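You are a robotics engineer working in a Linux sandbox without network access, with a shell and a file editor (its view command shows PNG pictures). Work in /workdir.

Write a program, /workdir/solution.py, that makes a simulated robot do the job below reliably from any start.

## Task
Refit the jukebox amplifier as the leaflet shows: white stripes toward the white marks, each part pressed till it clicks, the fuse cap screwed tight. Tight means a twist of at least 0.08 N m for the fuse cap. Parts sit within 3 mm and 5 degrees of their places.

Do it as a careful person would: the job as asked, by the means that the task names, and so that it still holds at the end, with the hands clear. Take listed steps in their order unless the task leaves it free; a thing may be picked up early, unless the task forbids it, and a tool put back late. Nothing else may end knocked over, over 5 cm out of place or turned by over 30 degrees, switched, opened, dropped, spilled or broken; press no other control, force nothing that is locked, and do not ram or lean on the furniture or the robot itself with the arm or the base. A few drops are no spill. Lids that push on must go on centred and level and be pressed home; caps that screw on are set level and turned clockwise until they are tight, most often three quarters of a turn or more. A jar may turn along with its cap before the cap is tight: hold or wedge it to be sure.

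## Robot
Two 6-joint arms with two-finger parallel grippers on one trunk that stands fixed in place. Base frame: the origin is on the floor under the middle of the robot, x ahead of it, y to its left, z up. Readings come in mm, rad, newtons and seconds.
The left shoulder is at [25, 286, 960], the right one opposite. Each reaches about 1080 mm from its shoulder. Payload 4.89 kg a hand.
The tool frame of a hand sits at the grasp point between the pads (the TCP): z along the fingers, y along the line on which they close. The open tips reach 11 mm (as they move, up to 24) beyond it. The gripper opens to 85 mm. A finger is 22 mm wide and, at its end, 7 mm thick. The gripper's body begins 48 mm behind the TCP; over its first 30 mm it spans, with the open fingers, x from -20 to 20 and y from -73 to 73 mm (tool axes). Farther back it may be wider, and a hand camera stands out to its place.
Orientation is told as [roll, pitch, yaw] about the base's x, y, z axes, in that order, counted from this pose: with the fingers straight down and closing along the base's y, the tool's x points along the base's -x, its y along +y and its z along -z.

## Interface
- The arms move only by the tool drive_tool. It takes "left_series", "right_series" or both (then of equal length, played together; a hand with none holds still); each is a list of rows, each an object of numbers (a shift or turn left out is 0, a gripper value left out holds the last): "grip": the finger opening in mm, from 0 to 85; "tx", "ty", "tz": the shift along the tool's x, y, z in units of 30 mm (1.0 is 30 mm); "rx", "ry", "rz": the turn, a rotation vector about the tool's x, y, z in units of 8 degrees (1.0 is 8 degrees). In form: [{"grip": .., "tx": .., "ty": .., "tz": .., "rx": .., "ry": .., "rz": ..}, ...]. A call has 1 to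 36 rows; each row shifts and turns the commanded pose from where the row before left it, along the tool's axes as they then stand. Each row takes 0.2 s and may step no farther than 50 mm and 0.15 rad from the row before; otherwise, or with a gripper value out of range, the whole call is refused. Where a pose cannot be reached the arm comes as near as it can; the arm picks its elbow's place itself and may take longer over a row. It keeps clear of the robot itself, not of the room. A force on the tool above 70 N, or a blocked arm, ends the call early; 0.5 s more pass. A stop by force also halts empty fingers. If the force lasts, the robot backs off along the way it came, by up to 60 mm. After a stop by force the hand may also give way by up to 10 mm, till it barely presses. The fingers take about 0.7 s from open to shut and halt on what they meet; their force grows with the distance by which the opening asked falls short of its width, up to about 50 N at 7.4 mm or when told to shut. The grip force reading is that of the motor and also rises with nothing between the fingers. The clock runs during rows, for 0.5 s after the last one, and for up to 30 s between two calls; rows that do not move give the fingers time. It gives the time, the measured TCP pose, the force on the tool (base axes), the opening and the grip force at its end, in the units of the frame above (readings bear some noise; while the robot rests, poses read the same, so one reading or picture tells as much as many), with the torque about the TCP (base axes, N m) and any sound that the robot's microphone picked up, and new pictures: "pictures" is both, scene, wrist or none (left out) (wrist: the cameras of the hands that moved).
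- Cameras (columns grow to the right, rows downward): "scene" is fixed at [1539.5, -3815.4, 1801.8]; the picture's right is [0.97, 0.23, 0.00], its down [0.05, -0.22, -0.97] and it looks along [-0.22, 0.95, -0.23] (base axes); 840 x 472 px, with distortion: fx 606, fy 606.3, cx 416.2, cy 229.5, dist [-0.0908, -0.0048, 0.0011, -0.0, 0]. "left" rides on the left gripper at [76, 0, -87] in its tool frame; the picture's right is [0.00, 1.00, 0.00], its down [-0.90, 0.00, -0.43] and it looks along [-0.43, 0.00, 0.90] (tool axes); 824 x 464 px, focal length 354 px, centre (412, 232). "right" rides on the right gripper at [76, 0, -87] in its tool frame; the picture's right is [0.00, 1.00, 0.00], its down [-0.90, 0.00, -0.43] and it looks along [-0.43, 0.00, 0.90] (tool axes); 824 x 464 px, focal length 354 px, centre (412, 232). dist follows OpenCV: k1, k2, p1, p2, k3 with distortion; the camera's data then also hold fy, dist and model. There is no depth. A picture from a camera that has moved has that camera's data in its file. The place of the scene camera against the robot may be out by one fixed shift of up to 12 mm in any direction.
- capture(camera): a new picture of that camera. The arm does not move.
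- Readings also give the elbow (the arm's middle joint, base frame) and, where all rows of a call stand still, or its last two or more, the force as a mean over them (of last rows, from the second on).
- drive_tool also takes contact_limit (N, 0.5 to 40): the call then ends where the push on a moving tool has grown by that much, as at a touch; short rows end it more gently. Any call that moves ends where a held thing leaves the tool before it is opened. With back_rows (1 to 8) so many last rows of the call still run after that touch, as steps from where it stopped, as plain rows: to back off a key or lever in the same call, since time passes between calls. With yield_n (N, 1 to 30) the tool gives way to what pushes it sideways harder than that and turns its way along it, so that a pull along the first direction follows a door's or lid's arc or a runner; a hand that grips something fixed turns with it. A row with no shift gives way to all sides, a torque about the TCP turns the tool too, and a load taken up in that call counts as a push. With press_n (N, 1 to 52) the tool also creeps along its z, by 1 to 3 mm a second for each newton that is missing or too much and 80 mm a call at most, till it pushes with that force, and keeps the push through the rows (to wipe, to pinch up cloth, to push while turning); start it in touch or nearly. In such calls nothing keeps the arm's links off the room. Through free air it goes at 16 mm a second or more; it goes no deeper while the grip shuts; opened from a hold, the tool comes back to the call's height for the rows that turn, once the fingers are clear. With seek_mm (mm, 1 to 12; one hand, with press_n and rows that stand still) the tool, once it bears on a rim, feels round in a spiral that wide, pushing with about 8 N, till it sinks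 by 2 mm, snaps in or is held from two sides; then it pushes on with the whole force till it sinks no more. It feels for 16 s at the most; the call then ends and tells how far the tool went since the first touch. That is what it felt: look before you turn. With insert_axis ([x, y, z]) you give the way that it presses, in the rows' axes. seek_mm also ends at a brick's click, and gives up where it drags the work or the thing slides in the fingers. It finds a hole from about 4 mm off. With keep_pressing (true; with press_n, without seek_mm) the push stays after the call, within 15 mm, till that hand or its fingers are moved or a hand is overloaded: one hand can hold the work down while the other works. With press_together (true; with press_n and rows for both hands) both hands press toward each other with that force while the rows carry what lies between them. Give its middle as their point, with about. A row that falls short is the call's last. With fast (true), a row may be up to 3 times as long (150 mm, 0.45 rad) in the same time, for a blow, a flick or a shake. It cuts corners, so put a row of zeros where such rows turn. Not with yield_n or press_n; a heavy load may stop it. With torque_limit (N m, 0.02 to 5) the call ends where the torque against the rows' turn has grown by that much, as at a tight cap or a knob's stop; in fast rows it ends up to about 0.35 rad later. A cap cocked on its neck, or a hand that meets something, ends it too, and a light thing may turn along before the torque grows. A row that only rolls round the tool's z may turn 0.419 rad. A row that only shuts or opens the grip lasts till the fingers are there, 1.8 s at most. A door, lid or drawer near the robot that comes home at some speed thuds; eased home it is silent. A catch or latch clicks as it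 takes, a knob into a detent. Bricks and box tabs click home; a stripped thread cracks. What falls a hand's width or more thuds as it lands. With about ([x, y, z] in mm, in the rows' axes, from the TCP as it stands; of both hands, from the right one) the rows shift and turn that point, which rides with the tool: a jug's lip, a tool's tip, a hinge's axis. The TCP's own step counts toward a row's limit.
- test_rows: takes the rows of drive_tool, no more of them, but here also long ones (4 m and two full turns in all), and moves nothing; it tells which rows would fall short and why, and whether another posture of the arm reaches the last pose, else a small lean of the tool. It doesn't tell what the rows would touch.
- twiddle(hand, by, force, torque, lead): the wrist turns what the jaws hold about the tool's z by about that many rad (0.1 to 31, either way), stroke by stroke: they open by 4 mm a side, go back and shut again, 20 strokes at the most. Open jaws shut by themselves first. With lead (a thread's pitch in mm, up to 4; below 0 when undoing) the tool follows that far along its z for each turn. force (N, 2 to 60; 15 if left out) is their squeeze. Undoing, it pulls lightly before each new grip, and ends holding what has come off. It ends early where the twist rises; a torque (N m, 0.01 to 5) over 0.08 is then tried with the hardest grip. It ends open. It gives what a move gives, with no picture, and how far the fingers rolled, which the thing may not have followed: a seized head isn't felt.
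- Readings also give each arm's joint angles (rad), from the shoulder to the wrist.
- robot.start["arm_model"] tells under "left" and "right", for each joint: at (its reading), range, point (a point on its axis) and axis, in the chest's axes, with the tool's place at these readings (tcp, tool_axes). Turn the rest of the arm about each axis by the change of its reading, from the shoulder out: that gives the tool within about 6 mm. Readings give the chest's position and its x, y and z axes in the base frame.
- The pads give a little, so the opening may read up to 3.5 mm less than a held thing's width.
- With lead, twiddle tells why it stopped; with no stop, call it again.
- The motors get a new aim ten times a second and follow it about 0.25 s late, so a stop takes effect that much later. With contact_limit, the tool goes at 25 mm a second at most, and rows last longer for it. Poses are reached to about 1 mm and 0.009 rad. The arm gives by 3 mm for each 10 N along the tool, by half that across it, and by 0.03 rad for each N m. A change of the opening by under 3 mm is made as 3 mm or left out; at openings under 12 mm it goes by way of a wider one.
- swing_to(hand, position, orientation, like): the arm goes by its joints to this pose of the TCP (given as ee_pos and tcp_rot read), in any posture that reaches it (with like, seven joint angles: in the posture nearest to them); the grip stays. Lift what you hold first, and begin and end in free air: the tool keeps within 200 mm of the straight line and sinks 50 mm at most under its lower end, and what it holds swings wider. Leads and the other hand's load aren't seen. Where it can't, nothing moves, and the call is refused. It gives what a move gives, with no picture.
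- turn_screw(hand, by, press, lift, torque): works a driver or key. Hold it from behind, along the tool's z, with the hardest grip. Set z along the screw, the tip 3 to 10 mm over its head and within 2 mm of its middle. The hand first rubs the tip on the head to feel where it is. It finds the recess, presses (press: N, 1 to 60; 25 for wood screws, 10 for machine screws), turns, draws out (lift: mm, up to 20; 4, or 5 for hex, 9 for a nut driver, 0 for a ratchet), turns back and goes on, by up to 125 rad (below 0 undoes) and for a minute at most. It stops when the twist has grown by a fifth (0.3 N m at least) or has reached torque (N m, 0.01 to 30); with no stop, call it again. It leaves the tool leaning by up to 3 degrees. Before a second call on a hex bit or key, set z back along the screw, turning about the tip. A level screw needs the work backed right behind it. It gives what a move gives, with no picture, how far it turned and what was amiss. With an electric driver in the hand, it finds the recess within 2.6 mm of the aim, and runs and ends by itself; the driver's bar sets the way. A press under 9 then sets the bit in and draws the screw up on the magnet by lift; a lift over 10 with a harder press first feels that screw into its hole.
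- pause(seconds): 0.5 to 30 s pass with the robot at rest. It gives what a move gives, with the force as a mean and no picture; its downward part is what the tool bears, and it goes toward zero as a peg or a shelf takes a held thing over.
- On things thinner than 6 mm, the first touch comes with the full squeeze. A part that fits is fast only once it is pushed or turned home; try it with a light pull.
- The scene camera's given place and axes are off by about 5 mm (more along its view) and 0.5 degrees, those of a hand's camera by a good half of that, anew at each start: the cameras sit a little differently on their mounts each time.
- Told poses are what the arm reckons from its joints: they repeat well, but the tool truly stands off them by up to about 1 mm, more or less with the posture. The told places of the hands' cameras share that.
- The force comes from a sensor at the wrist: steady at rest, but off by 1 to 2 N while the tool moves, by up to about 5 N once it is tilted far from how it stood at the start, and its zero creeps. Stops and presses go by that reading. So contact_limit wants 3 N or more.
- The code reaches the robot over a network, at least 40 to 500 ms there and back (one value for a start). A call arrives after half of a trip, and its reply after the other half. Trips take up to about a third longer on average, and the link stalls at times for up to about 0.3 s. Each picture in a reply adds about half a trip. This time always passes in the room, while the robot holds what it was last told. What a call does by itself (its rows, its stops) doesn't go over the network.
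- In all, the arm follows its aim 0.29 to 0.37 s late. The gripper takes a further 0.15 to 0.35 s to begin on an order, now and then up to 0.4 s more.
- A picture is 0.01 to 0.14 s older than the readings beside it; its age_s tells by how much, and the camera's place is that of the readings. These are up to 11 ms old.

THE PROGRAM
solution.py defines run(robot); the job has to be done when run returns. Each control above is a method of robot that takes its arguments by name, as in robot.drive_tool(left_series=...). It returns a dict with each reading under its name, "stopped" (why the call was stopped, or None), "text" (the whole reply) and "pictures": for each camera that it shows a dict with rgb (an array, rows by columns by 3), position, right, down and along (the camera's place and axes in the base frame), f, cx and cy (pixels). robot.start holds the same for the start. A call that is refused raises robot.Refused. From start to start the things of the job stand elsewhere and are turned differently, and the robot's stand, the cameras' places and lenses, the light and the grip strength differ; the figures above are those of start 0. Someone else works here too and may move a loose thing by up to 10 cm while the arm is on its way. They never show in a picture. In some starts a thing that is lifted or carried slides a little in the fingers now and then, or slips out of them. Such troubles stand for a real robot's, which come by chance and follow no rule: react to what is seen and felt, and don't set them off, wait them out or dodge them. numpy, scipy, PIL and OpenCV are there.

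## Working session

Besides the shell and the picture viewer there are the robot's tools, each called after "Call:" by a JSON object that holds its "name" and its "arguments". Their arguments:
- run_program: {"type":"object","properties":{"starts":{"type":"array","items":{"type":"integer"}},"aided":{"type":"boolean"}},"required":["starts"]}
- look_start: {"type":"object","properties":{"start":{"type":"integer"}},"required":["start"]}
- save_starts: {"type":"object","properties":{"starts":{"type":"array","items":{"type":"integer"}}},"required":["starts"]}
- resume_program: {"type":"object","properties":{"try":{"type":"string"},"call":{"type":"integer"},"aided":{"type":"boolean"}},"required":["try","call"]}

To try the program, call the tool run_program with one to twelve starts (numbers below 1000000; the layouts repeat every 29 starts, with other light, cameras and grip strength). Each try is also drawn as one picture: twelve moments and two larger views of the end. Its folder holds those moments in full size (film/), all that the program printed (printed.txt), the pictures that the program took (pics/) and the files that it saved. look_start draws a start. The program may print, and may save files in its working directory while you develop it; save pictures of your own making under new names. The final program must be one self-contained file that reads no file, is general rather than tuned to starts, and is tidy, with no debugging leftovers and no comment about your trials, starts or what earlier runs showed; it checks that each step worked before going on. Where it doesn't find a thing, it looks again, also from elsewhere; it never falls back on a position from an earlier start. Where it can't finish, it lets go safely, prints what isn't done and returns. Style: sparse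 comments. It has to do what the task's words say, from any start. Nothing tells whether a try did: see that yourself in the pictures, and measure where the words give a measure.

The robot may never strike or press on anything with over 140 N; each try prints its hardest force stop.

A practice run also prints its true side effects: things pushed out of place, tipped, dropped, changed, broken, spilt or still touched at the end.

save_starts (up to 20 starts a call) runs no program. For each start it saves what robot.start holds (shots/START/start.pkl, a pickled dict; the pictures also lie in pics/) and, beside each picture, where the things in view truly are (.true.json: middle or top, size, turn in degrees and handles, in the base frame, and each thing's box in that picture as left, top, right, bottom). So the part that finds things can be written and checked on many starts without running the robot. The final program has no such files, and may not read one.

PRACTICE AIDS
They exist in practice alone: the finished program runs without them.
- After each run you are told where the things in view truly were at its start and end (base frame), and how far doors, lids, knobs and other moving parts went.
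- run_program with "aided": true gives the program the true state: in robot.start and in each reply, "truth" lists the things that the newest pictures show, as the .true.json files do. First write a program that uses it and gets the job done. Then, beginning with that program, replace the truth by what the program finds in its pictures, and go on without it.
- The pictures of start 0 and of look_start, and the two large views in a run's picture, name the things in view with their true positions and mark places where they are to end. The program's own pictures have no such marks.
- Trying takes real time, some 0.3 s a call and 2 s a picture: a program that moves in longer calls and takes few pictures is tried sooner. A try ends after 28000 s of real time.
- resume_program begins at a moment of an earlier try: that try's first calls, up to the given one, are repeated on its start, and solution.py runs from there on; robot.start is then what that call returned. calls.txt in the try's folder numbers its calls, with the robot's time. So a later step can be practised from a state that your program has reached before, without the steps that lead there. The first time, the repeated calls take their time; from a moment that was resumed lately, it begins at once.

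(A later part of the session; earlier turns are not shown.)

```bash
cd /workdir && grep -n "def plan_drag" -A75 src/f_plans.py | head -130; grep -n "def room" -A40 src/*.py | head -70
```

```text
224:    def plan_drag(self, part):
225-        """The arm, the pose of its shut fingertips on a lying part, and pulls along and across it; or None."""
226-        along = unit(part.pose[:3, 2] * [1, 1, 0])
227-        ahead, across = combos((-60, -40, -20, 0, 20, 40, 60), (-16, 0, 16))
228-        pulls = np.stack([np.outer(ahead, along), np.outer(across, np.cross(UP, along))], 1)
229-        moves = np.array([[0, 0], [0.5, 0], [1, 0], [1, 0.5]]) @ pulls
230-        room = self.room_on_table(part, moves)
231-        now, then = self.distance_out(part.centre), self.distance_out(part.centre + moves[:, -1])
232-        cost = np.maximum(then - 880, 0) / 4 - np.minimum(room[:, -1], 25).mean(1) + self.random.normal(size=len(then))
233-        cost += 3 * np.maximum(np.minimum(room[0, 0].min(), 0) - room.min((1, 2)), 0)
234-        if now > FAR_OUT and then[ahead == 0].min() < now - 2.5:
235-            cost += 35 * (ahead != 0)   # pulled lengthwise, it may slip from under the fingers and out of reach
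236-        allowed = pulls.any((1, 2)) & (then < max(now, FAR_OUT))
237-
238-        tools, awkward = fingers_on(part)
239-        for pull in pulls[allowed][np.argsort(cost[allowed])[:8]]:
240-            way = frame([LIFT * UP, 0 * UP, pull[0] / 2, pull[0], pull.sum(0), pull.sum(0) + LIFT * UP])
241-            for arm in self.arms:
242-                q, good = arm.reaches(way @ tools[:, None])
243-                for i in cheapest(np.where(good, awkward, np.inf),
244-                                  lambda i: (self.room(arm, arm.balls(q[i], 0), [part]) > 1).all(1), 600):
245-                    return arm, tools[i], pull
246-        return None
247-
248-    def plan_carry(self, arm, rise, lengths):
249-        """The tool pose, higher by rise and aside by one of the lengths, that has the load over the safest place."""
250-        scene, part = self.scene, Part(arm.load.kind, arm.measured @ arm.load.pose)
251-        angle, length = combos(circle(16), lengths)
252-        steps = vector(length * np.cos(angle), length * np.sin(angle), rise)
253-        q, good = arm.reaches(frame(steps[:, None] * np.linspace(0, 1, 13)[:, None]) @ arm.aim)
254-        inland = sample(scene.distance_from(~scene.top), scene.grid.cells(part.centre + steps))
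255-        cost = np.maximum(self.distance_out(part.centre + steps) - 880, 0) + np.maximum(150 - inland, 0)
256-        cost += 0.25 * length - 2 * np.minimum(self.room_on_table(part, steps).min(1), 12)
257-
258-        def clear(i):
259-            gaps = self.gaps_on_way(arm, q[i])
260-            return (gaps >= np.minimum(gaps[:, :1] - 0.3, 8)).all(1)
261-
262-        best = next(cheapest(np.where(good, cost, np.inf), clear), None)
263-        return (shift(z=rise) if best is None else frame(steps[best])) @ arm.aim
264-
265-    def spots(self, count, low, high):
266-        """Random poses over the table, and costs that favour those low over its bare middle."""
267-        scene = self.scene
268-        inland = scene.distance_from(~scene.top)
269-        rows, columns = np.nonzero(inland > 30)
270-        k = self.random.integers(len(rows), size=count)
271-        cell, height = (rows[k], columns[k]), self.random.uniform(low, high, count)
272-        cost = height / 100 + np.maximum(200 - inland[cell], 0) / 50 + 1.0 * scene.covered(scene.furniture(), 30)[cell]
273-        axes = Rotation.from_quat(self.random.normal(size=(count, 4))).as_matrix()
274-        return frame(scene.grid.point(*cell) + height[:, None] * UP, axes), cost
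275-
276-    def room_between(self, giver, wanted):
277-        """The least gap between the hands while the other one takes the giver's load by each grasp."""
278-        held = Grasps(inv(giver.load.pose)[None], np.array([giver.held_width]), np.zeros(1))
279-        pairs = [(wanted.hands(*way), held.hands(0)[0]) for way in ((PLAY, 15), (PLAY, 0), (0, 0))]
280-        pairs += [(wanted.hands(0), held.hands(10, back)[0]) for back in (0, 15)]
281-        return np.min([gap_to_balls(*pair) for pair in pairs], axis=0)
282-
283-    def plan_hand_over(self, giver, wanted):
284-        """The giver's tool pose and the grasp by which the other hand takes its load, or None."""
285-        taker, held = self.other(giver), inv(giver.load.pose)
286-        crosswise = 0.3 * np.abs(wanted.pose[:, :3, 1] @ held[:3, 1])
287-        roomy = cheapest(wanted.cost + crosswise, lambda i: self.room_between(giver, wanted[i]) > 2)
288-        roomy = list(itertools.islice(roomy, 60))
289-        if not roomy:
290-            return None
291-        roomy = wanted[np.array(roomy)]
292-        roomy.cost -= np.minimum(self.room_between(giver, roomy), 8) / 8
293-        poses, cost = self.spots(40000, 50, 320)
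294-        poses = poses @ shift(z=-giver.load.kind.length / 2)
295-        grasp = roomy[self.random.integers(len(roomy), size=len(cost))]
296-        keep = np.maximum((poses @ held)[:, 2, 2], (poses @ grasp.pose)[:, 2, 2]) < 0.2
297-        poses, grasp, cost = poses[keep], grasp[keep], cost[keep]
298-        way = shift(z=np.array([0, -BACK_OFF]))
299-        qg, good_giver = giver.reaches((poses @ held)[:, None] @ way)
src/e_motion.py:62:    def room(self, arm, balls, *options, **more):
src/e_motion.py-63-        """The same for an arm's spheres, counting the other arm as parked."""
src/e_motion.py-64-        other = self.other(arm)
src/e_motion.py-65-        parked = other.balls(other.rest, 85, loaded=False)
src/e_motion.py-66-        return np.minimum(self.gaps(balls, *options, **more), gap_to_balls(balls, parked[parked[:, 3] > 20]) - 8)
src/e_motion.py-67-
src/e_motion.py-68-    def gaps_on_way(self, arm, q, opening=None):
src/e_motion.py-69-        balls, other = arm.balls(q, opening), self.other(arm)
src/e_motion.py-70-        return np.minimum(self.gaps(balls), gap_to_balls(balls, other.balls(other.q)))
src/e_motion.py-71-
src/e_motion.py-72-    def sweep(self, arm, a, b):
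src/e_motion.py-73-        """Joint angles from a to b, in steps that a row can take."""
src/e_motion.py-74-        t = np.linspace(0, 1, 41)
src/e_motion.py-75-        poses = arm.chain.forward(a + (b - a) * t[:, None])[0]
src/e_motion.py-76-        steps = inv(poses[:-1]) @ poses[1:]
src/e_motion.py-77-        length = np.r_[0, np.cumsum(np.maximum(norm(steps[:, :3, 3], axis=1) / 42, angle_of(steps) / 0.13) + 1e-6)]
src/e_motion.py-78-        t = np.interp(np.linspace(0, length[-1], int(length[-1]) + 2), length, t)
src/e_motion.py-79-        return a + (b - a) * t[1:, None]
src/e_motion.py-80-
src/e_motion.py-81-    def route(self, arm, goal):
src/e_motion.py-82-        """Joint waypoints to the goal, or None."""
src/e_motion.py-83-        start = arm.q
src/e_motion.py-84-        ends = self.gaps_on_way(arm, np.array([start, goal]))
src/e_motion.py-85-        places = arm.chain.forward(np.array([start, goal]))[0]
src/e_motion.py-86-        if not ends[1] > -1:
src/e_motion.py-87-            return None
src/e_motion.py-88-
src/e_motion.py-89-        def clear(a, b):
src/e_motion.py-90-            q = np.linspace(a, b, 3 * len(self.sweep(arm, a, b)) + 1)
src/e_motion.py-91-            away = norm(arm.chain.forward(q)[0][:, None, :3, 3] - places[:, :3, 3], axis=-1)
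src/e_motion.py-92-            return (self.gaps_on_way(arm, q) >= np.minimum(MARGIN, (ends - 1 + 0.1 * away).min(1))).all()
src/e_motion.py-93-
src/e_motion.py-94-        if clear(start, goal):
src/e_motion.py-95-            return [goal]
src/e_motion.py-96-        lifts = [shift(z=z) @ shift(*-back * unit((p[:3, 3] - arm.chain.base) * [1, 1, 0])) @ p
src/e_motion.py-97-                 for p in places for z, back in ((60, 0), (130, 30), (220, 100), (300, 200))]
src/e_motion.py-98-        nodes = [q for q in arm.chain.joints(np.array(lifts)) if np.isfinite(q[0])]
src/e_motion.py-99-        for spread in (0.0, 0.3, 0.6, 0.9, 0.4):
src/e_motion.py-100-            mix = self.random.random((14, 1))
src/e_motion.py-101-            extra = start * mix + goal * (1 - mix) + spread * self.random.normal(size=(14, 6))
src/e_motion.py-102-            extra[:, 1] -= self.random.uniform(0.1, 0.6, 14)
--
src/f_plans.py:218:    def room_on_table(self, part, moves):
src/f_plans.py-219-        """How far each of a part's spheres would be from other things and the table's edge after each move."""
src/f_plans.py-220-        scene, balls = self.scene, part.balls()
src/f_plans.py-221-        free = (scene.bare | scene.covered(part.solids(), 8)) & ~scene.covered(scene.furniture(), 0)
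src/f_plans.py-222-        return sample(scene.distance_from(~free), scene.grid.cells(balls[:, :3] + moves[..., None, :])) - balls[:, 3]
src/f_plans.py-223-
src/f_plans.py-224-    def plan_drag(self, part):
src/f_plans.py-225-        """The arm, the pose of its shut fingertips on a lying part, and pulls along and across it; or None."""
src/f_plans.py-226-        along = unit(part.pose[:3, 2] * [1, 1, 0])
src/f_plans.py-227-        ahead, across = combos((-60, -40, -20, 0, 20, 40, 60), (-16, 0, 16))
src/f_plans.py-228-        pulls = np.stack([np.outer(ahead, along), np.outer(across, np.cross(UP, along))], 1)
src/f_plans.py-229-        moves = np.array([[0, 0], [0.5, 0], [1, 0], [1, 0.5]]) @ pulls
src/f_plans.py-230-        room = self.room_on_table(part, moves)
src/f_plans.py-231-        now, then = self.distance_out(part.centre), self.distance_out(part.centre + moves[:, -1])
src/f_plans.py-232-        cost = np.maximum(then - 880, 0) / 4 - np.minimum(room[:, -1], 25).mean(1) + self.random.normal(size=len(then))
src/f_plans.py-233-        cost += 3 * np.maximum(np.minimum(room[0, 0].min(), 0) - room.min((1, 2)), 0)
src/f_plans.py-234-        if now > FAR_OUT and then[ahead == 0].min() < now - 2.5:
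src/f_plans.py-235-            cost += 35 * (ahead != 0)   # pulled lengthwise, it may slip from under the fingers and out of reach
src/f_plans.py-236-        allowed = pulls.any((1, 2)) & (then < max(now, FAR_OUT))
src/f_plans.py-237-
src/f_plans.py-238-        tools, awkward = fingers_on(part)
src/f_plans.py-239-        for pull in pulls[allowed][np.argsort(cost[allowed])[:8]]:
src/f_plans.py-240-            way = frame([LIFT * UP, 0 * UP, pull[0] / 2, pull[0], pull.sum(0), pull.sum(0) + LIFT * UP])
src/f_plans.py-241-            for arm in self.arms:
src/f_plans.py-242-                q, good = arm.reaches(way @ tools[:, None])
src/f_plans.py-243-                for i in cheapest(np.where(good, awkward, np.inf),
src/f_plans.py-244-                                  lambda i: (self.room(arm, arm.balls(q[i], 0), [part]) > 1).all(1), 600):
src/f_plans.py-245-                    return arm, tools[i], pull
```

```bash
cd /workdir && grep -n "def misfit" -B2 -A75 src/g_job.py
```

```text
116-        return x[2]
117-
118:    def misfit(self, part):
119-        """The lean of a seated part, and how far its stripe is turned from its mark. Glass shows a lean less well."""
120-        views, errors, stripe = [], [], apply(part.pose, [16, 0, 19])
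121-        for side in (-0.3, 0.3, 0, -0.6, 0.6):
122-            for view in self.look([(stripe, -0.55 * (part.pose @ turn(z=side))[:3, 0] - UP, 150, None)]):
123-                views.append(view)
124-                errors += [error for error in [seated_stripe(part, view)] if error is not None]
125-            if len(errors) > 1 and np.sort(np.abs(errors - np.median(errors)))[1] < 2 * DEG:
126-                break
127-        x, _ = fit_outline(part.kind, views, lambda x, _: part.pose @ nudge([*x, 0]), [0.6, 0.6, 0.5, 0.05, 0.05])
128-        shows = part.kind is CAPACITOR or norm(x[3:]) > 4.5 * DEG
129-        return turn(*x[3:] * shows, 0), np.median(errors or [0])
130-
131-    def roll_to(self, arm, eye, azimuth):
132-        """Rolls a hand till the eye sees it from an azimuth about the tool's z."""
133-        rolls = np.linspace(JOINTS_LOW[5], JOINTS_HIGH[5], 240) - arm.q[5]
134-        q = arm.q + np.outer(rolls, np.eye(6)[5])
135-        x, y, _ = apply(inv(arm.chain.forward(q)[0]), [eye])[:, 0].T
136-        best = rolls[np.abs(wrap(np.arctan2(y, x) - azimuth)).argmin()]
137-        sense = np.sign((inv(arm.chain.forward(q[0])[0]) @ arm.chain.forward(q[1])[0])[1, 0])
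138-        steps = np.linspace(0, sense * best, int(abs(best) / 0.3) + 2)[1:]
139-        self.follow(arm, arm.aim @ turn(z=np.r_[steps, steps[-1]]))
140-
141-    def inspect(self, holder):
142-        """Shows the load to the other hand's camera, to learn how it sits in the fingers."""
143-        viewer, load = self.other(holder), holder.load
144-        stand, lookout = self.plan_showing(holder)
145-        self.go(holder, stand)
146-        self.ready(viewer, 85)
147-        self.go(viewer, lookout)
148-        eye, views = (viewer.measured @ EYE)[:3, 3], []
149-        for azimuth in (90, 180, -90, 0) if load.kind.keyed else (90, -90):
150-            self.roll_to(holder, eye, azimuth * DEG)
151-            views.append(self.picture(viewer))
152-        if fit_held(holder, views + [self.picture(holder)]) < LIKELY:
153-            raise Failed('the hand does not hold what it should')
154-        if load.kind.keyed:
155-            load.pose = load.pose @ turn(z=find_stripe(holder, views))
156-            self.roll_to(holder, eye, np.arctan2(*load.pose[1::-1, 0]))
157-            view = self.picture(viewer)
158-            pose, facing = facing_camera(holder, view)
159-            if (stripe := centre_stripe(view, pose)) is None:
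160-                raise Failed('its stripe does not show')
161-            load.pose, load.stripe_seen = load.pose @ turn(z=facing + stripe), True
162-        self.park(viewer)
163-
164-    # Picking up and passing on
165-
166-    def hold(self, arm, part, width):
167-        """Shuts the fingers on a part and checks that they have it."""
168-        self.grip(arm, 0)
169-        if not -5 < arm.opening - width < 3.5:
170-            self.grip(arm, width + 10)
171-            self.straight(arm, arm.aim @ shift(z=-BACK_OFF), 10)
172-            raise Failed('the fingers missed it')
173-        pose = inv(arm.measured) @ part.pose
174-        arm.load = Part(part.kind, centred(pose, part.kind), 0, part.stripe_seen)
175-        arm.held_width, arm.slid = width, False
176-
177-    def release(self, arm, play):
178-        arm.load = None
179-        self.grip(arm, arm.held_width + play)
180-
181-    def approach(self, arm, pose, slack=2.5, grazes=0):
182-        """Goes straight to a pose, and backs off if it is stopped by more than so many touches."""
183-        for _ in range(grazes + 1):
184-            if self.straight(arm, pose, 8, contact_limit=6) or norm(arm.measured[:3, 3] - pose[:3, 3]) < slack:
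185-                return
186-        self.scene.bumps.append(pose[:3, 3])
187-        self.straight(arm, pose @ shift(z=-BACK_OFF))
188-        raise Failed('something is in the way')
189-
190-    def drag(self, arm, pose, pull):
191-        self.ready(arm, 0)
192-        self.go(arm, shift(z=LIFT) @ pose)
193-        if not self.straight(arm, shift(z=-5) @ pose, 2, contact_limit=3):
```

```bash
cd /workdir && cp solution.py final_052.py && rm -rf src_052 && cp -r src src_052
```

```text
(no output)
```

Call:
{"name": "run_program", "arguments": {"starts": [400,401,402,403,404,405,406,407,408,409]}}

```text
start 400: the program ran to its end; ended at 2061 s after 877 calls; force stops 0; side effects: none; picture: runs/052_start400/film.png
truly, at the start (base frame, mm): amplifier chassis middle [762.0, 157.0, 787.0], turned -49.0 degrees; cartridge fuse middle [793.0, -124.0, 750.0], turned -45.0 degrees; small valve middle [810.0, -196.0, 740.0], turned 148.0 degrees; valve shield middle [537.0, 268.0, 744.0], turned -98.0 degrees; small valve middle [699.0, -101.0, 740.0], turned -159.0 degrees; valve shield middle [431.0, 319.0, 744.0], turned -67.0 degrees; small valve middle [730.0, -127.0, 740.0], turned -48.0 degrees; valve shield middle [498.0, 94.0, 744.0], turned -109.0 degrees; capacitor middle [834.0, -292.0, 747.0], turned -45.0 degrees; tall valve middle [906.0, -283.0, 750.0], turned 112.0 degrees; output valve middle [631.0, 82.0, 746.0], turned -128.0 degrees; output valve middle [721.0, -46.0, 746.0], turned -86.0 degrees; fuse cap middle [611.0, 10.0, 742.0], turned 98.0 degrees; pilot bulb middle [759.0, -95.0, 735.0], turned 33.0 degrees; lamp cover middle [552.0, 131.0, 741.0], turned -59.0 degrees; volume knob middle [444.0, 162.0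, 740.0], turned 171.0 degrees
truly, at the end (base frame, mm): amplifier chassis middle [762.0, 157.0, 787.0], turned -49.0 degrees; small valve middle [636.0, 206.0, 811.0], turned 165.0 degrees; valve shield middle [636.0, 206.0, 815.0], turned 91.0 degrees; small valve middle [707.0, 123.0, 811.0], turned -119.0 degrees; valve shield middle [671.0, 165.0, 815.0], turned -96.0 degrees; small valve middle [671.0, 165.0, 811.0], turned 99.0 degrees; valve shield middle [707.0, 123.0, 815.0], turned -79.0 degrees; capacitor middle [814.0, 202.0, 825.0], turned -50.0 degrees; tall valve middle [694.0, 237.0, 839.0], turned -49.0 degrees; output valve middle [785.0, 131.0, 830.0], turned -49.0 degrees; output valve middle [740.0, 184.0, 830.0], turned -49.0 degrees; fuse cap middle [831.0, 68.0, 809.0], turned 174.0 degrees; lamp cover middle [746.0, 75.0, 804.0], turned 153.0 degrees; volume knob middle [789.0, 28.0, 798.0], turned -94.0 degrees
All parts are fitted.

start 401: the program ran to its end; ended at 2240 s after 974 calls; force stops 0; side effects: none; picture: runs/052_start401/film.png
truly, at the start (base frame, mm): amplifier chassis middle [747.0, 159.0, 787.0], turned 136.0 degrees; cartridge fuse middle [828.0, -159.0, 750.0], turned -45.0 degrees; small valve middle [800.0, -67.0, 740.0], turned 39.0 degrees; valve shield middle [657.0, 377.0, 744.0], turned 36.0 degrees; small valve middle [1014.0, -114.0, 740.0], turned 24.0 degrees; valve shield middle [568.0, -12.0, 744.0], turned 89.0 degrees; small valve middle [942.0, 12.0, 740.0], turned 3.0 degrees; valve shield middle [617.0, 79.0, 744.0], turned -86.0 degrees; capacitor middle [949.0, -332.0, 747.0], turned -104.0 degrees; tall valve middle [746.0, -192.0, 750.0], turned 54.0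 degrees; output valve middle [712.0, -57.0, 746.0], turned -80.0 degrees; output valve middle [634.0, -90.0, 746.0], turned -88.0 degrees; fuse cap middle [589.0, 282.0, 742.0], turned -113.0 degrees; pilot bulb middle [543.0, 84.0, 735.0], turned -118.0 degrees; lamp cover middle [601.0, 426.0, 741.0], turned 86.0 degrees; volume knob middle [526.0, 236.0, 740.0], turned -54.0 degrees
truly, at the end (base frame, mm): amplifier chassis middle [747.0, 159.0, 787.0], turned 136.0 degrees; small valve middle [877.0, 121.0, 811.0], turned -99.0 degrees; valve shield middle [877.0, 121.0, 815.0], turned 100.0 degrees; small valve middle [798.0, 198.0, 811.0], turned 102.0 degrees; valve shield middle [798.0, 198.0, 815.0], turned 6.0 degrees; small valve middle [838.0, 160.0, 811.0], turned -78.0 degrees; valve shield middle [838.0, 160.0, 815.0], turned 52.0 degrees; capacitor middle [700.0, 109.0, 825.0], turned 137.0 degrees; tall valve middle [822.0, 86.0, 839.0], turned 135.0 degrees; output valve middle [772.0, 134.0, 830.0], turned 136.0 degrees; output valve middle [721.0, 183.0, 830.0], turned 135.0 degrees; lamp cover middle [755.0, 242.0, 804.0], turned -87.0 degrees
lamp cover: it has slid in the fingers
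valve shield: it is not where it was seen
All parts are fitted.

start 402: the program ran to its end; ended at 2079 s after 876 calls; force stops 0; side effects: none; picture: runs/052_start402/film.png
truly, at the start (base frame, mm): amplifier chassis middle [705.0, 27.0, 787.0], turned -43.0 degrees; cartridge fuse middle [722.0, -265.0, 750.0], turned -45.0 degrees; small valve middle [725.0, -458.0, 740.0], turned 176.0 degrees; valve shield middle [511.0, -1.0, 744.0], turned -145.0 degrees; small valve middle [629.0, -210.0, 740.0], turned -119.0 degrees; valve shield middle [452.0, 105.0, 744.0], turned -96.0 degrees; small valve middle [687.0, -296.0, 740.0], turned -178.0 degrees; capacitor middle [700.0, -201.0, 747.0], turned -43.0 degrees; tall valve middle [910.0, -133.0, 750.0], turned -44.0 degrees; output valve middle [467.0, -130.0, 746.0], turned -54.0 degrees; output valve middle [793.0, -455.0, 746.0], turned -47.0 degrees; pilot bulb middle [542.0, -182.0, 735.0], turned 158.0 degrees; lamp cover middle [413.0, -7.0, 741.0], turned 38.0 degrees; volume knob middle [652.0, -115.0, 740.0], turned 9.0 degrees; amplifier leaflet middle [855.0, 183.0, 863.0], turned -45.0 degrees; valve block middle [805.0, -260.0, 739.0], turned -45.0 degrees
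truly, at the end (base frame, mm): amplifier chassis middle [705.0, 27.0, 787.0], turned -43.0 degrees; valve shield middle [614.0, 25.0, 815.0], turned -144.0 degrees; small valve middle [574.0, 62.0, 811.0], turned 97.0 degrees; valve shield middle [574.0, 62.0, 815.0], turned -67.0 degrees; small valve middle [614.0, 25.0, 811.0], turned 0.0 degrees; valve shield middle [654.0, -13.0, 815.0], turned 2.0 degrees; capacitor middle [752.0, 76.0, 825.0], turned -44.0 degrees; tall valve middle [629.0, 99.0, 839.0], turned -43.0 degrees; output valve middle [680.0, 51.0, 830.0], turned -43.0 degrees; output valve middle [731.0, 3.0, 830.0], turned -43.0 degrees; fuse cap middle [783.0, -54.0, 809.0], turned 174.0 degrees; lamp cover middle [698.0, -57.0, 804.0], turned -32.0 degrees; volume knob middle [746.0, -98.0, 798.0], turned -104.0 degrees
valve shield: it is not where it was seen
All parts are fitted.

start 403: the program ran to its end; ended at 1958 s after 851 calls; force stops 0; side effects: none; picture: runs/052_start403/film.png
truly, at the start (base frame, mm): amplifier chassis middle [745.0, 162.0, 787.0], turned -48.0 degrees; cartridge fuse middle [797.0, -130.0, 750.0], turned -45.0 degrees; small valve middle [641.0, -69.0, 740.0], turned -47.0 degrees; valve shield middle [560.0, 101.0, 744.0], turned -93.0 degrees; small valve middle [919.0, 49.0, 740.0], turned 17.0 degrees; valve shield middle [390.0, 205.0, 744.0], turned 45.0 degrees; small valve middle [692.0, -131.0, 740.0], turned -24.0 degrees; valve shield middle [648.0, 385.0, 744.0], turned 62.0 degrees; capacitor middle [709.0, -45.0, 747.0], turned -130.0 degrees; tall valve middle [1013.0, -66.0, 752.0], turned 83.0 degrees; output valve middle [736.0, -165.0, 746.0], turned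 -133.0 degrees; output valve middle [972.0, 39.0, 746.0], turned -156.0 degrees; pilot bulb middle [831.0, -307.0, 735.0], turned 81.0 degrees; volume knob middle [627.0, 70.0, 740.0], turned 29.0 degrees; amplifier leaflet middle [976.0, 260.0, 863.0], turned -43.0 degrees; valve block middle [880.0, -124.0, 739.0], turned -45.0 degrees
truly, at the end (base frame, mm): amplifier chassis middle [745.0, 162.0, 787.0], turned -48.0 degrees; small valve middle [617.0, 209.0, 811.0], turned -9.0 degrees; valve shield middle [617.0, 209.0, 815.0], turned 84.0 degrees; small valve middle [654.0, 168.0, 811.0], turned -60.0 degrees; valve shield middle [691.0, 127.0, 815.0], turned 79.0 degrees; small valve middle [691.0, 127.0, 811.0], turned -6.0 degrees; valve shield middle [654.0, 168.0, 815.0], turned 153.0 degrees; capacitor middle [796.0, 206.0, 825.0], turned -48.0 degrees; tall valve middle [675.0, 240.0, 839.0], turned -48.0 degrees; output valve middle [768.0, 136.0, 830.0], turned -48.0 degrees; output valve middle [722.0, 188.0, 830.0], turned -47.0 degrees; fuse cap middle [815.0, 74.0, 809.0], turned -106.0 degrees; lamp cover middle [730.0, 79.0, 804.0], turned -92.0 degrees; volume knob middle [774.0, 33.0, 798.0], turned 63.0 degrees
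tall valve: the part slipped out
All parts are fitted.

start 404: the program ran to its end; ended at 2680 s after 961 calls; force stops 0; side effects: none; picture: runs/052_start404/film.png
truly, at the start (base frame, mm): amplifier chassis middle [717.0, 1.0, 787.0], turned -44.0 degrees; cartridge fuse middle [757.0, -301.0, 750.0], turned -45.0 degrees; small valve middle [713.0, -325.0, 740.0], turned -17.0 degrees; small valve middle [905.0, -430.0, 740.0], turned 75.0 degrees; valve shield middle [530.0, -14.0, 744.0], turned -132.0 degrees; small valve middle [817.0, -439.0, 740.0], turned 32.0 degrees; valve shield middle [604.0, 220.0, 744.0], turned -148.0 degrees; capacitor middle [1001.0, -193.0, 747.0], turned 66.0 degrees; tall valve middle [639.0, -170.0, 750.0], turned 145.0 degrees; output valve middle [922.0, -114.0, 746.0], turned 21.0 degrees; output valve middle [545.0, -192.0, 746.0], turned -137.0 degrees; pilot bulb middle [688.0, -241.0, 735.0], turned 104.0 degrees; lamp cover middle [525.0, 252.0, 741.0], turned 143.0 degrees; volume knob middle [539.0, 123.0, 740.0], turned 11.0 degrees; amplifier leaflet middle [889.0, 132.0, 863.0], turned -45.0 degrees; valve block middle [840.0, -296.0, 739.0], turned -45.0 degrees
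truly, at the end (base frame, mm): amplifier chassis middle [716.0, 2.0, 787.0], turned -45.0 degrees; small valve middle [664.0, -37.0, 811.0], turned 122.0 degrees; valve shield middle [624.0, 2.0, 815.0], turned 9.0 degrees; small valve middle [585.0, 41.0, 811.0], turned -59.0 degrees; valve shield middle [664.0, -37.0, 815.0], turned 110.0 degrees; small valve middle [624.0, 2.0, 811.0], turned -65.0 degrees; valve shield middle [585.0, 41.0, 815.0], turned 47.0 degrees; capacitor middle [763.0, 50.0, 825.0], turned -45.0 degrees; tall valve middle [641.0, 76.0, 839.0], turned -45.0 degrees; output valve middle [741.0, -23.0, 830.0], turned -43.0 degrees; output valve middle [691.0, 27.0, 830.0], turned -45.0 degrees; fuse cap middle [791.0, -81.0, 809.0], turned -38.0 degrees; lamp cover middle [706.0, -82.0, 804.0], turned 66.0 degrees; volume knob middle [753.0, -124.0, 798.0], turned 40.0 degrees
small valve: it has slid in the fingers
valve shield: it is not where it was seen
All parts are fitted.

start 405: the program ran to its end; ended at 2100 s after 869 calls; force stops 0; side effects: none; picture: runs/052_start405/film.png
truly, at the start (base frame, mm): amplifier chassis middle [775.0, 86.0, 787.0], turned -50.0 degrees; cartridge fuse middle [798.0, -194.0, 750.0], turned -47.0 degrees; small valve middle [570.0, -36.0, 740.0], turned 67.0 degrees; valve shield middle [684.0, -58.0, 744.0], turned 46.0 degrees; small valve middle [998.0, -163.0, 740.0], turned 11.0 degrees; valve shield middle [547.0, 87.0, 744.0], turned -65.0 degrees; small valve middle [738.0, -107.0, 740.0], turned -99.0 degrees; valve shield middle [415.0, 82.0, 744.0], turned 16.0 degrees; capacitor middle [623.0, -90.0, 747.0], turned -135.0 degrees; tall valve middle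 [726.0, -260.0, 750.0], turned 99.0 degrees; output valve middle [878.0, -100.0, 782.0], turned -2.0 degrees; output valve middle [996.0, -34.0, 746.0], turned 28.0 degrees; fuse cap middle [582.0, 353.0, 742.0], turned -146.0 degrees; pilot bulb middle [779.0, -341.0, 735.0], turned 112.0 degrees; lamp cover middle [577.0, 220.0, 741.0], turned 97.0 degrees; volume knob middle [579.0, -140.0, 740.0], turned 152.0 degrees
truly, at the end (base frame, mm): amplifier chassis middle [775.0, 86.0, 787.0], turned -50.0 degrees; valve shield middle [649.0, 136.0, 815.0], turned 120.0 degrees; valve shield middle [720.0, 52.0, 815.0], turned -82.0 degrees; valve shield middle [684.0, 94.0, 815.0], turned 85.0 degrees; capacitor middle [827.0, 130.0, 825.0], turned -50.0 degrees; tall valve middle [707.0, 166.0, 839.0], turned -52.0 degrees; output valve middle [798.0, 59.0, 830.0], turned -50.0 degrees; output valve middle [752.0, 112.0, 830.0], turned -49.0 degrees; lamp cover middle [758.0, 3.0, 804.0], turned -170.0 degrees; volume knob middle [800.0, -44.0, 798.0], turned -2.0 degrees
All parts are fitted.

start 406: the program ran to its end; ended at 2165 s after 808 calls; force stops 0; side effects: none; picture: runs/052_start406/film.png
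truly, at the start (base frame, mm): amplifier chassis middle [752.0, 80.0, 787.0], turned -45.0 degrees; cartridge fuse middle [793.0, -194.0, 750.0], turned -45.0 degrees; small valve middle [834.0, -319.0, 740.0], turned 178.0 degrees; valve shield middle [416.0, 179.0, 744.0], turned -18.0 degrees; small valve middle [763.0, -262.0, 740.0], turned 83.0 degrees; valve shield middle [611.0, 220.0, 744.0], turned 115.0 degrees; small valve middle [930.0, -291.0, 740.0], turned -65.0 degrees; valve shield middle [578.0, -3.0, 744.0], turned -72.0 degrees; capacitor middle [896.0, -371.0, 747.0], turned 72.0 degrees; tall valve middle [682.0, -141.0, 750.0], turned 121.0 degrees; output valve middle [1004.0, -118.0, 746.0], turned -57.0 degrees; output valve middle [651.0, -48.0, 746.0], turned -17.0 degrees; fuse cap middle [453.0, 27.0, 742.0], turned 22.0 degrees; pilot bulb middle [739.0, -211.0, 735.0], turned -77.0 degrees; lamp cover middle [555.0, 79.0, 741.0], turned -46.0 degrees; volume knob middle [590.0, -101.0, 740.0], turned -2.0 degrees
truly, at the end (base frame, mm): amplifier chassis middle [752.0, 80.0, 787.0], turned -45.0 degrees; small valve middle [660.0, 81.0, 811.0], turned -51.0 degrees; valve shield middle [660.0, 81.0, 815.0], turned 138.0 degrees; small valve middle [622.0, 120.0, 811.0], turned 161.0 degrees; valve shield middle [699.0, 42.0, 815.0], turned -23.0 degrees; small valve middle [699.0, 42.0, 811.0], turned -154.0 degrees; valve shield middle [622.0, 120.0, 815.0], turned -85.0 degrees; capacitor middle [800.0, 128.0, 825.0], turned -45.0 degrees; tall valve middle [677.0, 154.0, 839.0], turned -45.0 degrees; output valve middle [776.0, 55.0, 830.0], turned -46.0 degrees; output valve middle [727.0, 105.0, 830.0], turned -45.0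 degrees; fuse cap middle [827.0, -4.0, 809.0], turned 109.0 degrees; lamp cover middle [742.0, -4.0, 804.0], turned -120.0 degrees; volume knob middle [788.0, -47.0, 798.0], turned -162.0 degrees
All parts are fitted.

start 407: the program ran to its end; ended at 2266 s after 931 calls; force stops 0; side effects: none; picture: runs/052_start407/film.png
truly, at the start (base frame, mm): amplifier chassis middle [748.0, -22.0, 787.0], turned -42.0 degrees; cartridge fuse middle [807.0, -304.0, 750.0], turned -45.0 degrees; small valve middle [1004.0, -224.0, 740.0], turned -31.0 degrees; valve shield middle [553.0, 197.0, 744.0], turned 94.0 degrees; small valve middle [957.0, -196.0, 740.0], turned -42.0 degrees; valve shield middle [546.0, -199.0, 744.0], turned 36.0 degrees; small valve middle [712.0, -237.0, 740.0], turned -10.0 degrees; valve shield middle [545.0, -67.0, 744.0], turned 26.0 degrees; capacitor middle [844.0, -442.0, 747.0], turned 23.0 degrees; tall valve middle [674.0, -183.0, 750.0], turned -143.0 degrees; output valve middle [688.0, -360.0, 746.0], turned -141.0 degrees; output valve middle [707.0, -306.0, 746.0], turned -122.0 degrees; fuse cap middle [487.0, 60.0, 742.0], turned -64.0 degrees; volume knob middle [603.0, -120.0, 740.0], turned -84.0 degrees; amplifier leaflet middle [925.0, 112.0, 863.0], turned -45.0 degrees; valve block middle [889.0, -300.0, 739.0], turned -45.0 degrees
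truly, at the end (base frame, mm): amplifier chassis middle [748.0, -22.0, 787.0], turned -42.0 degrees; small valve middle [657.0, -26.0, 811.0], turned -99.0 degrees; valve shield middle [698.0, -63.0, 815.0], turned 109.0 degrees; small valve middle [616.0, 10.0, 811.0], turned 14.0 degrees; valve shield middle [657.0, -26.0, 815.0], turned 13.0 degrees; small valve middle [698.0, -63.0, 811.0], turned -12.0 degrees; valve shield middle [616.0, 10.0, 815.0], turned 23.0 degrees; capacitor middle [793.0, 29.0, 825.0], turned -41.0 degrees; tall valve middle [670.0, 48.0, 839.0], turned -42.0 degrees; output valve middle [774.0, -45.0, 830.0], turned -41.0 degrees; output valve middle [722.0, 2.0, 830.0], turned -42.0 degrees; fuse cap middle [828.0, -101.0, 809.0], turned -43.0 degrees; lamp cover middle [743.0, -106.0, 804.0], turned -112.0 degrees; volume knob middle [792.0, -146.0, 798.0], turned -179.0 degrees
fuse cap: it is not where it was seen
small valve: the part slipped out
tall valve: it has slid in the fingers
All parts are fitted.

start 408: the program ran to its end; ended at 2590 s after 1079 calls; force stops 0; side effects: none; picture: runs/052_start408/film.png
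truly, at the start (base frame, mm): amplifier chassis middle [764.0, 165.0, 787.0], turned -44.0 degrees; cartridge fuse middle [828.0, -159.0, 750.0], turned -45.0 degrees; small valve middle [884.0, -3.0, 740.0], turned -39.0 degrees; small valve middle [870.0, -289.0, 740.0], turned -115.0 degrees; valve shield middle [502.0, 258.0, 744.0], turned -47.0 degrees; small valve middle [645.0, -57.0, 740.0], turned -132.0 degrees; capacitor middle [1035.0, -18.0, 747.0], turned 63.0 degrees; tall valve middle [957.0, -325.0, 753.0], turned 68.0 degrees; output valve middle [790.0, -273.0, 746.0], turned -44.0 degrees; output valve middle [750.0, -89.0, 746.0], turned 103.0 degrees; fuse cap middle [588.0, 4.0, 742.0], turned 124.0 degrees; pilot bulb middle [969.0, 23.0, 735.0], turned 119.0 degrees; lamp cover middle [551.0, 140.0, 741.0], turned -57.0 degrees; amplifier leaflet middle [961.0, 289.0, 863.0], turned -45.0 degrees; round dog treat middle [938.0, -367.0, 736.0], turned -55.0 degrees; valve block middle [911.0, -154.0, 739.0], turned -45.0 degrees
truly, at the end (base frame, mm): amplifier chassis middle [764.0, 165.0, 787.0], turned -44.0 degrees; small valve middle [673.0, 164.0, 811.0], turned -74.0 degrees; valve shield middle [633.0, 202.0, 815.0], turned -101.0 degrees; small valve middle [633.0, 202.0, 811.0], turned 76.0 degrees; valve shield middle [673.0, 164.0, 815.0], turned -119.0 degrees; capacitor middle [811.0, 214.0, 825.0], turned -43.0 degrees; tall valve middle [689.0, 238.0, 839.0], turned -45.0 degrees; output valve middle [739.0, 189.0, 830.0], turned -44.0 degrees; fuse cap middle [840.0, 83.0, 809.0], turned -128.0 degrees; lamp cover middle [755.0, 81.0, 804.0], turned -99.0 degrees; volume knob middle [802.0, 39.0, 798.0], turned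 24.0 degrees
pilot bulb: the fingers missed it
pilot bulb: the fingers missed it
pilot bulb: it is not where it was seen
pilot bulb: the part slipped out
All parts are fitted.

start 409: the program ran to its end; ended at 3314 s after 1322 calls; force stops 0; side effects: none; picture: runs/052_start409/film.png
truly, at the start (base frame, mm): amplifier chassis middle [742.0, 171.0, 787.0], turned -41.0 degrees; cartridge fuse middle [793.0, -124.0, 750.0], turned -45.0 degrees; small valve middle [997.0, -15.0, 740.0], turned 64.0 degrees; small valve middle [764.0, -57.0, 740.0], turned 115.0 degrees; valve shield middle [521.0, 309.0, 744.0], turned -134.0 degrees; small valve middle [707.0, -7.0, 740.0], turned -131.0 degrees; valve shield middle [524.0, 57.0, 744.0], turned -44.0 degrees; capacitor middle [1015.0, -108.0, 747.0], turned 20.0 degrees; tall valve middle [923.0, -282.0, 753.0], turned -177.0 degrees; output valve middle [934.0, 39.0, 746.0], turned 59.0 degrees; output valve middle [660.0, -33.0, 746.0], turned -20.0 degrees; fuse cap middle [465.0, 70.0, 742.0], turned 156.0 degrees; pilot bulb middle [576.0, 119.0, 735.0], turned -67.0 degrees; lamp cover middle [649.0, 411.0, 741.0], turned 163.0 degrees; amplifier leaflet middle [921.0, 319.0, 863.0], turned -45.0 degrees; valve block middle [875.0, -119.0, 739.0], turned -45.0 degrees
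truly, at the end (base frame, mm): amplifier chassis middle [742.0, 171.0, 787.0], turned -41.0 degrees; small valve middle [610.0, 202.0, 811.0], turned 12.0 degrees; valve shield middle [693.0, 130.0, 815.0], turned -86.0 degrees; valve shield middle [610.0, 202.0, 815.0], turned -51.0 degrees; valve shield middle [651.0, 166.0, 815.0], turned 4.0 degrees; capacitor middle [787.0, 222.0, 825.0], turned -41.0 degrees; output valve middle [716.0, 194.0, 830.0], turned -41.0 degrees; output valve middle [769.0, 148.0, 830.0], turned -41.0 degrees; fuse cap middle [823.0, 93.0, 809.0], turned -116.0 degrees; lamp cover middle [738.0, 87.0, 804.0], turned 70.0 degrees; volume knob middle [787.0, 47.0, 798.0], turned -83.0 degrees
output valve: it has slid in the fingers
tall valve: the part slipped out
tall valve: it cannot be reached
tall valve: it cannot be reached
tall valve: it cannot be reached
tall valve: it cannot be reached
tall valve: it cannot be reached
tall valve: it cannot be reached
tall valve: it cannot be reached
tall valve: it cannot be reached
tall valve: it cannot be reached
tall valve: it cannot be reached
tall valve: it cannot be reached
tall valve: it cannot be reached
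tall valve: it cannot be reached
tall valve: it cannot be reached
Stopped: the tall valve could not be fitted.
Not fitted: tall valve
```

```bash
cd /workdir; ls runs/052_start409 runs/052_start409/pics | head -30; ls runs/052_start409/pics | wc -l; cat runs/052_start409/printed.txt | head -40; cat t/p.py; cat t/q.py
```

```text
runs/052_start409:
calls.txt
film
film.png
pics
printed.txt
solution.py

runs/052_start409/pics:
000_left.json
000_left.png
000_right.json
000_right.png
000_scene.json
000_scene.png
004_left.json
004_left.png
006_left.json
006_left.png
008_left.json
008_left.png
011_left.json
011_left.png
015_right.json
015_right.png
018_right.json
018_right.png
020_right.json
020_right.png
022_right.json
724
output valve: it has slid in the fingers
tall valve: the part slipped out
tall valve: it cannot be reached
tall valve: it cannot be reached
tall valve: it cannot be reached
tall valve: it cannot be reached
tall valve: it cannot be reached
tall valve: it cannot be reached
tall valve: it cannot be reached
tall valve: it cannot be reached
tall valve: it cannot be reached
tall valve: it cannot be reached
tall valve: it cannot be reached
tall valve: it cannot be reached
tall valve: it cannot be reached
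tall valve: it cannot be reached
Stopped: the tall valve could not be fitted.
Not fitted: tall valve
from dev import *
import sys
def pics(run):
    out=[]
    for f in sorted(glob.glob(f'/workdir/runs/{run}/pics/*.json'), key=lambda f:(int(os.path.basename(f).split('_')[0]),f)):
        if 'scene' in f: continue
        j=json.load(open(f)); n,h=os.path.basename(f)[:-5].split('_'); out.append((int(n),h,j,f[:-4]+'png'))
    return out
if __name__=='__main__':
    run,a,b=sys.argv[1],int(sys.argv[2]),int(sys.argv[3])
    for n,h,j,f in pics(run):
        if a<=n<=b:
            p,al=np.array(j['position']),np.array(j['along'])
            print(n,h[0],p.round(),'->',(p+al*(740-p[2])/al[2])[:2].round())
from dev import *
sys.path.insert(0,'t')
from p import pics
run=sys.argv[1]; want=[int(x) for x in sys.argv[3:]]
ims=[label(cv2.imread(f)[...,::-1].copy(),f'{n}{h[0]}',(5,22),s=.8) for n,h,j,f in pics(run) if n in want]
save(ims,int(sys.argv[2]),scale=.75)
```

View /workdir/runs/052_start409/film.png

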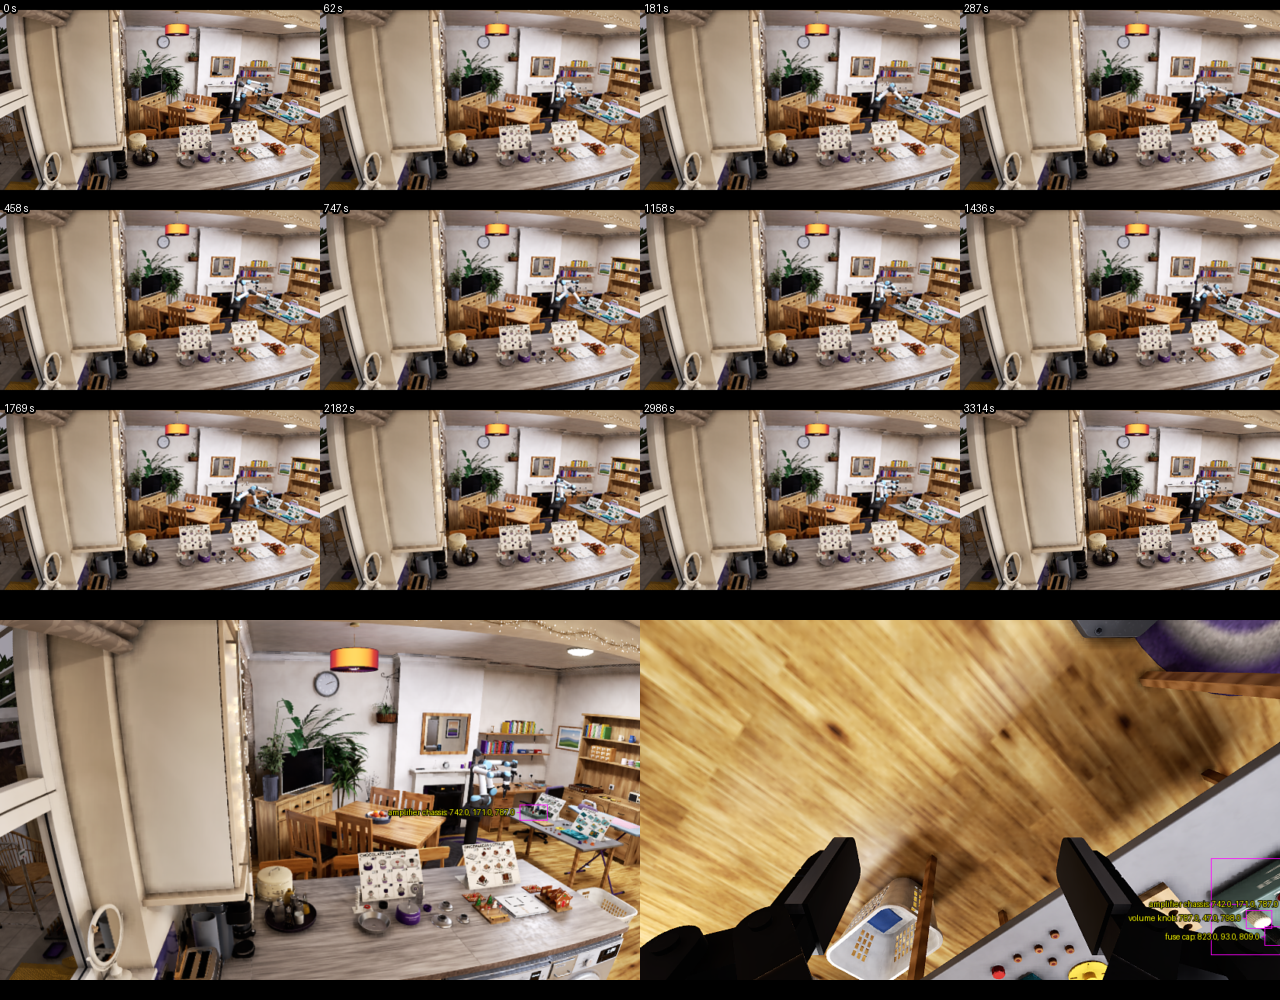

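```bash
cd /workdir && ./py t/p.py 052_start409 980 1322 | head -150; tail -n 5 runs/052_start409/calls.txt
```

```text
980 l [ 440.  223. 1127.] -> [386. 168.]
982 l [ 600.  393. 1126.] -> [545. 348.]
984 l [ 710.   37. 1100.] -> [ 729. -130.]
989 l [ 934.   96. 1128.] -> [877.  68.]
992 r [ 609.   58. 1130.] -> [581.   3.]
994 r [ 988. -131. 1102.] -> [1058. -110.]
996 r [ 947. -240. 1128.] -> [ 904. -287.]
1004 l [620. 162. 988.] -> [717. 351.]
1006 l [710. 320. 986.] -> [588. 144.]
1009 r [1037. -100.  960.] -> [1117.  -67.]
1011 r [1020.  -37.  960.] -> [1118.  -69.]
1014 l [ 667.  187. 1008.] -> [667. 230.]
1016 l [ 754.  188. 1008.] -> [738. 229.]
1018 l [ 556.  330. 1121.] -> [544. 346.]
1022 r [ 364.   93. 1104.] -> [405. 152.]
1024 r [ 537.  -60. 1103.] -> [557.  13.]
1026 r [ 519.  -86. 1032.] -> [ 721. -135.]
1028 r [ 868.  -32. 1103.] -> [887.  42.]
1030 r [ 988. -131. 1103.] -> [1058. -109.]
1032 r [ 882. -365. 1102.] -> [ 902. -289.]
1035 l [620. 162. 987.] -> [717. 352.]
1037 l [710. 319. 986.] -> [590. 144.]
1040 r [1038. -101.  960.] -> [1117.  -68.]
1042 r [1021.  -38.  961.] -> [1119.  -69.]
1045 l [ 667.  188. 1008.] -> [667. 230.]
1047 l [ 754.  188. 1007.] -> [738. 229.]
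1052 l [ 508.  341. 1101.] -> [382. 165.]
1054 l [ 632.  462. 1121.] -> [543. 348.]
1056 l [ 680.  189. 1102.] -> [554.  13.]
1058 l [ 781.  119. 1072.] -> [ 727. -138.]
1060 l [ 939.  237. 1102.] -> [887.  44.]
1064 r [ 970.  -59. 1103.] -> [1060. -106.]
1066 r [ 954. -163. 1122.] -> [ 902. -287.]
1070 l [619. 163. 988.] -> [718. 354.]
1072 l [709. 319. 988.] -> [589. 145.]
1076 r [1038.  -99.  959.] -> [1117.  -66.]
1078 r [1021.  -36.  959.] -> [1119.  -68.]
1081 l [ 666.  188. 1008.] -> [667. 231.]
1083 l [ 753.  189. 1009.] -> [738. 230.]
1085 l [ 439.  222. 1128.] -> [386. 168.]
1087 l [ 599.  394. 1128.] -> [545. 347.]
1089 l [ 709.   37. 1102.] -> [ 730. -133.]
1091 l [ 934.   97. 1128.] -> [875.  67.]
1094 r [ 605.   60. 1130.] -> [581.   3.]
1096 r [ 988. -131. 1103.] -> [1060. -109.]
1098 r [ 947. -239. 1129.] -> [ 903. -286.]
1101 l [618. 164. 988.] -> [718. 354.]
1103 l [708. 320. 988.] -> [589. 145.]
1107 r [1038.  -99.  959.] -> [1118.  -65.]
1109 r [1021.  -36.  960.] -> [1119.  -67.]
1112 l [ 666.  188. 1009.] -> [667. 231.]
1114 l [ 753.  189. 1009.] -> [738. 230.]
1116 l [ 556.  330. 1122.] -> [544. 347.]
1122 r [ 363.   93. 1103.] -> [406. 150.]
1124 r [ 537.  -59. 1103.] -> [557.  14.]
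1126 r [ 519.  -86. 1032.] -> [ 722. -136.]
1128 r [ 867.  -30. 1103.] -> [887.  42.]
1130 r [ 988. -129. 1103.] -> [1060. -108.]
1132 r [ 882. -362. 1103.] -> [ 903. -289.]
1135 l [618. 163. 988.] -> [717. 354.]
1137 l [709. 320. 988.] -> [588. 145.]
1140 r [1038.  -98.  961.] -> [1118.  -65.]
1142 r [1020.  -35.  960.] -> [1120.  -67.]
1145 l [ 666.  188. 1009.] -> [667. 232.]
1147 l [ 752.  189. 1009.] -> [738. 230.]
1149 l [ 507.  340. 1103.] -> [382. 167.]
1151 l [ 632.  463. 1121.] -> [543. 349.]
1154 l [ 679.  189. 1102.] -> [555.  14.]
1156 l [ 781.  119. 1072.] -> [ 724. -135.]
1159 l [ 939.  237. 1102.] -> [886.  44.]
1162 r [ 968.  -57. 1103.] -> [1059. -106.]
1164 r [ 953. -162. 1122.] -> [ 905. -286.]
1167 l [619. 163. 988.] -> [717. 354.]
1169 l [708. 320. 988.] -> [588. 146.]
1175 r [1038. -101.  959.] -> [1118.  -68.]
1177 r [1021.  -37.  959.] -> [1120.  -68.]
1180 l [ 667.  188. 1008.] -> [668. 231.]
1182 l [ 754.  189. 1008.] -> [739. 230.]
1184 l [ 441.  222. 1128.] -> [387. 167.]
1186 l [ 601.  393. 1129.] -> [546. 348.]
1191 l [ 711.   37. 1101.] -> [ 729. -133.]
1193 l [ 934.   97. 1128.] -> [876.  66.]
1198 r [ 603.   59. 1129.] -> [578.   1.]
1200 r [ 987. -130. 1102.] -> [1057. -110.]
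1202 r [ 946. -239. 1128.] -> [ 902. -286.]
1205 l [619. 163. 987.] -> [717. 350.]
1208 l [709. 319. 987.] -> [589. 144.]
1214 r [1037.  -98.  957.] -> [1116.  -65.]
1216 r [1020.  -34.  958.] -> [1117.  -67.]
1219 l [ 667.  188. 1009.] -> [669. 231.]
1221 l [ 754.  189. 1010.] -> [739. 230.]
1223 l [ 557.  331. 1122.] -> [546. 347.]
1229 r [ 364.   94. 1103.] -> [406. 151.]
1231 r [ 536.  -58. 1102.] -> [557.  13.]
1233 r [ 519.  -86. 1032.] -> [ 722. -134.]
1235 r [ 867.  -29. 1102.] -> [888.  43.]
1240 r [ 988. -130. 1103.] -> [1059. -109.]
1242 r [ 880. -362. 1103.] -> [ 902. -290.]
1248 l [620. 163. 988.] -> [720. 354.]
1253 l [709. 320. 988.] -> [589. 144.]
1259 r [1036.  -99.  959.] -> [1117.  -66.]
1261 r [1020.  -36.  960.] -> [1118.  -67.]
1270 l [ 667.  188. 1009.] -> [668. 231.]
1272 l [ 754.  190. 1009.] -> [739. 229.]
1274 l [ 508.  340. 1102.] -> [384. 163.]
1276 l [ 633.  463. 1121.] -> [545. 347.]
1278 l [ 681.  189. 1102.] -> [555.  12.]
1283 l [ 782.  117. 1071.] -> [ 725. -137.]
1285 l [ 939.  236. 1102.] -> [887.  43.]
1294 r [ 969.  -57. 1103.] -> [1060. -108.]
1296 r [ 954. -161. 1122.] -> [ 904. -287.]
1302 l [619. 163. 987.] -> [719. 353.]
1304 l [710. 319. 987.] -> [589. 144.]
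1310 r [1036.  -99.  959.] -> [1117.  -67.]
1312 r [1020.  -36.  959.] -> [1120.  -68.]
1318 l [ 666.  188. 1008.] -> [668. 230.]
1320 l [ 754.  188. 1008.] -> [739. 229.]
1322 l [ 440.  221. 1128.] -> [388. 168.]
1318 3303.4 s capture
1319 3310.2 s drive_tool
1320 3311.3 s drive_tool
1321 3312.4 s drive_tool
1322 3313.6 s drive_tool
```

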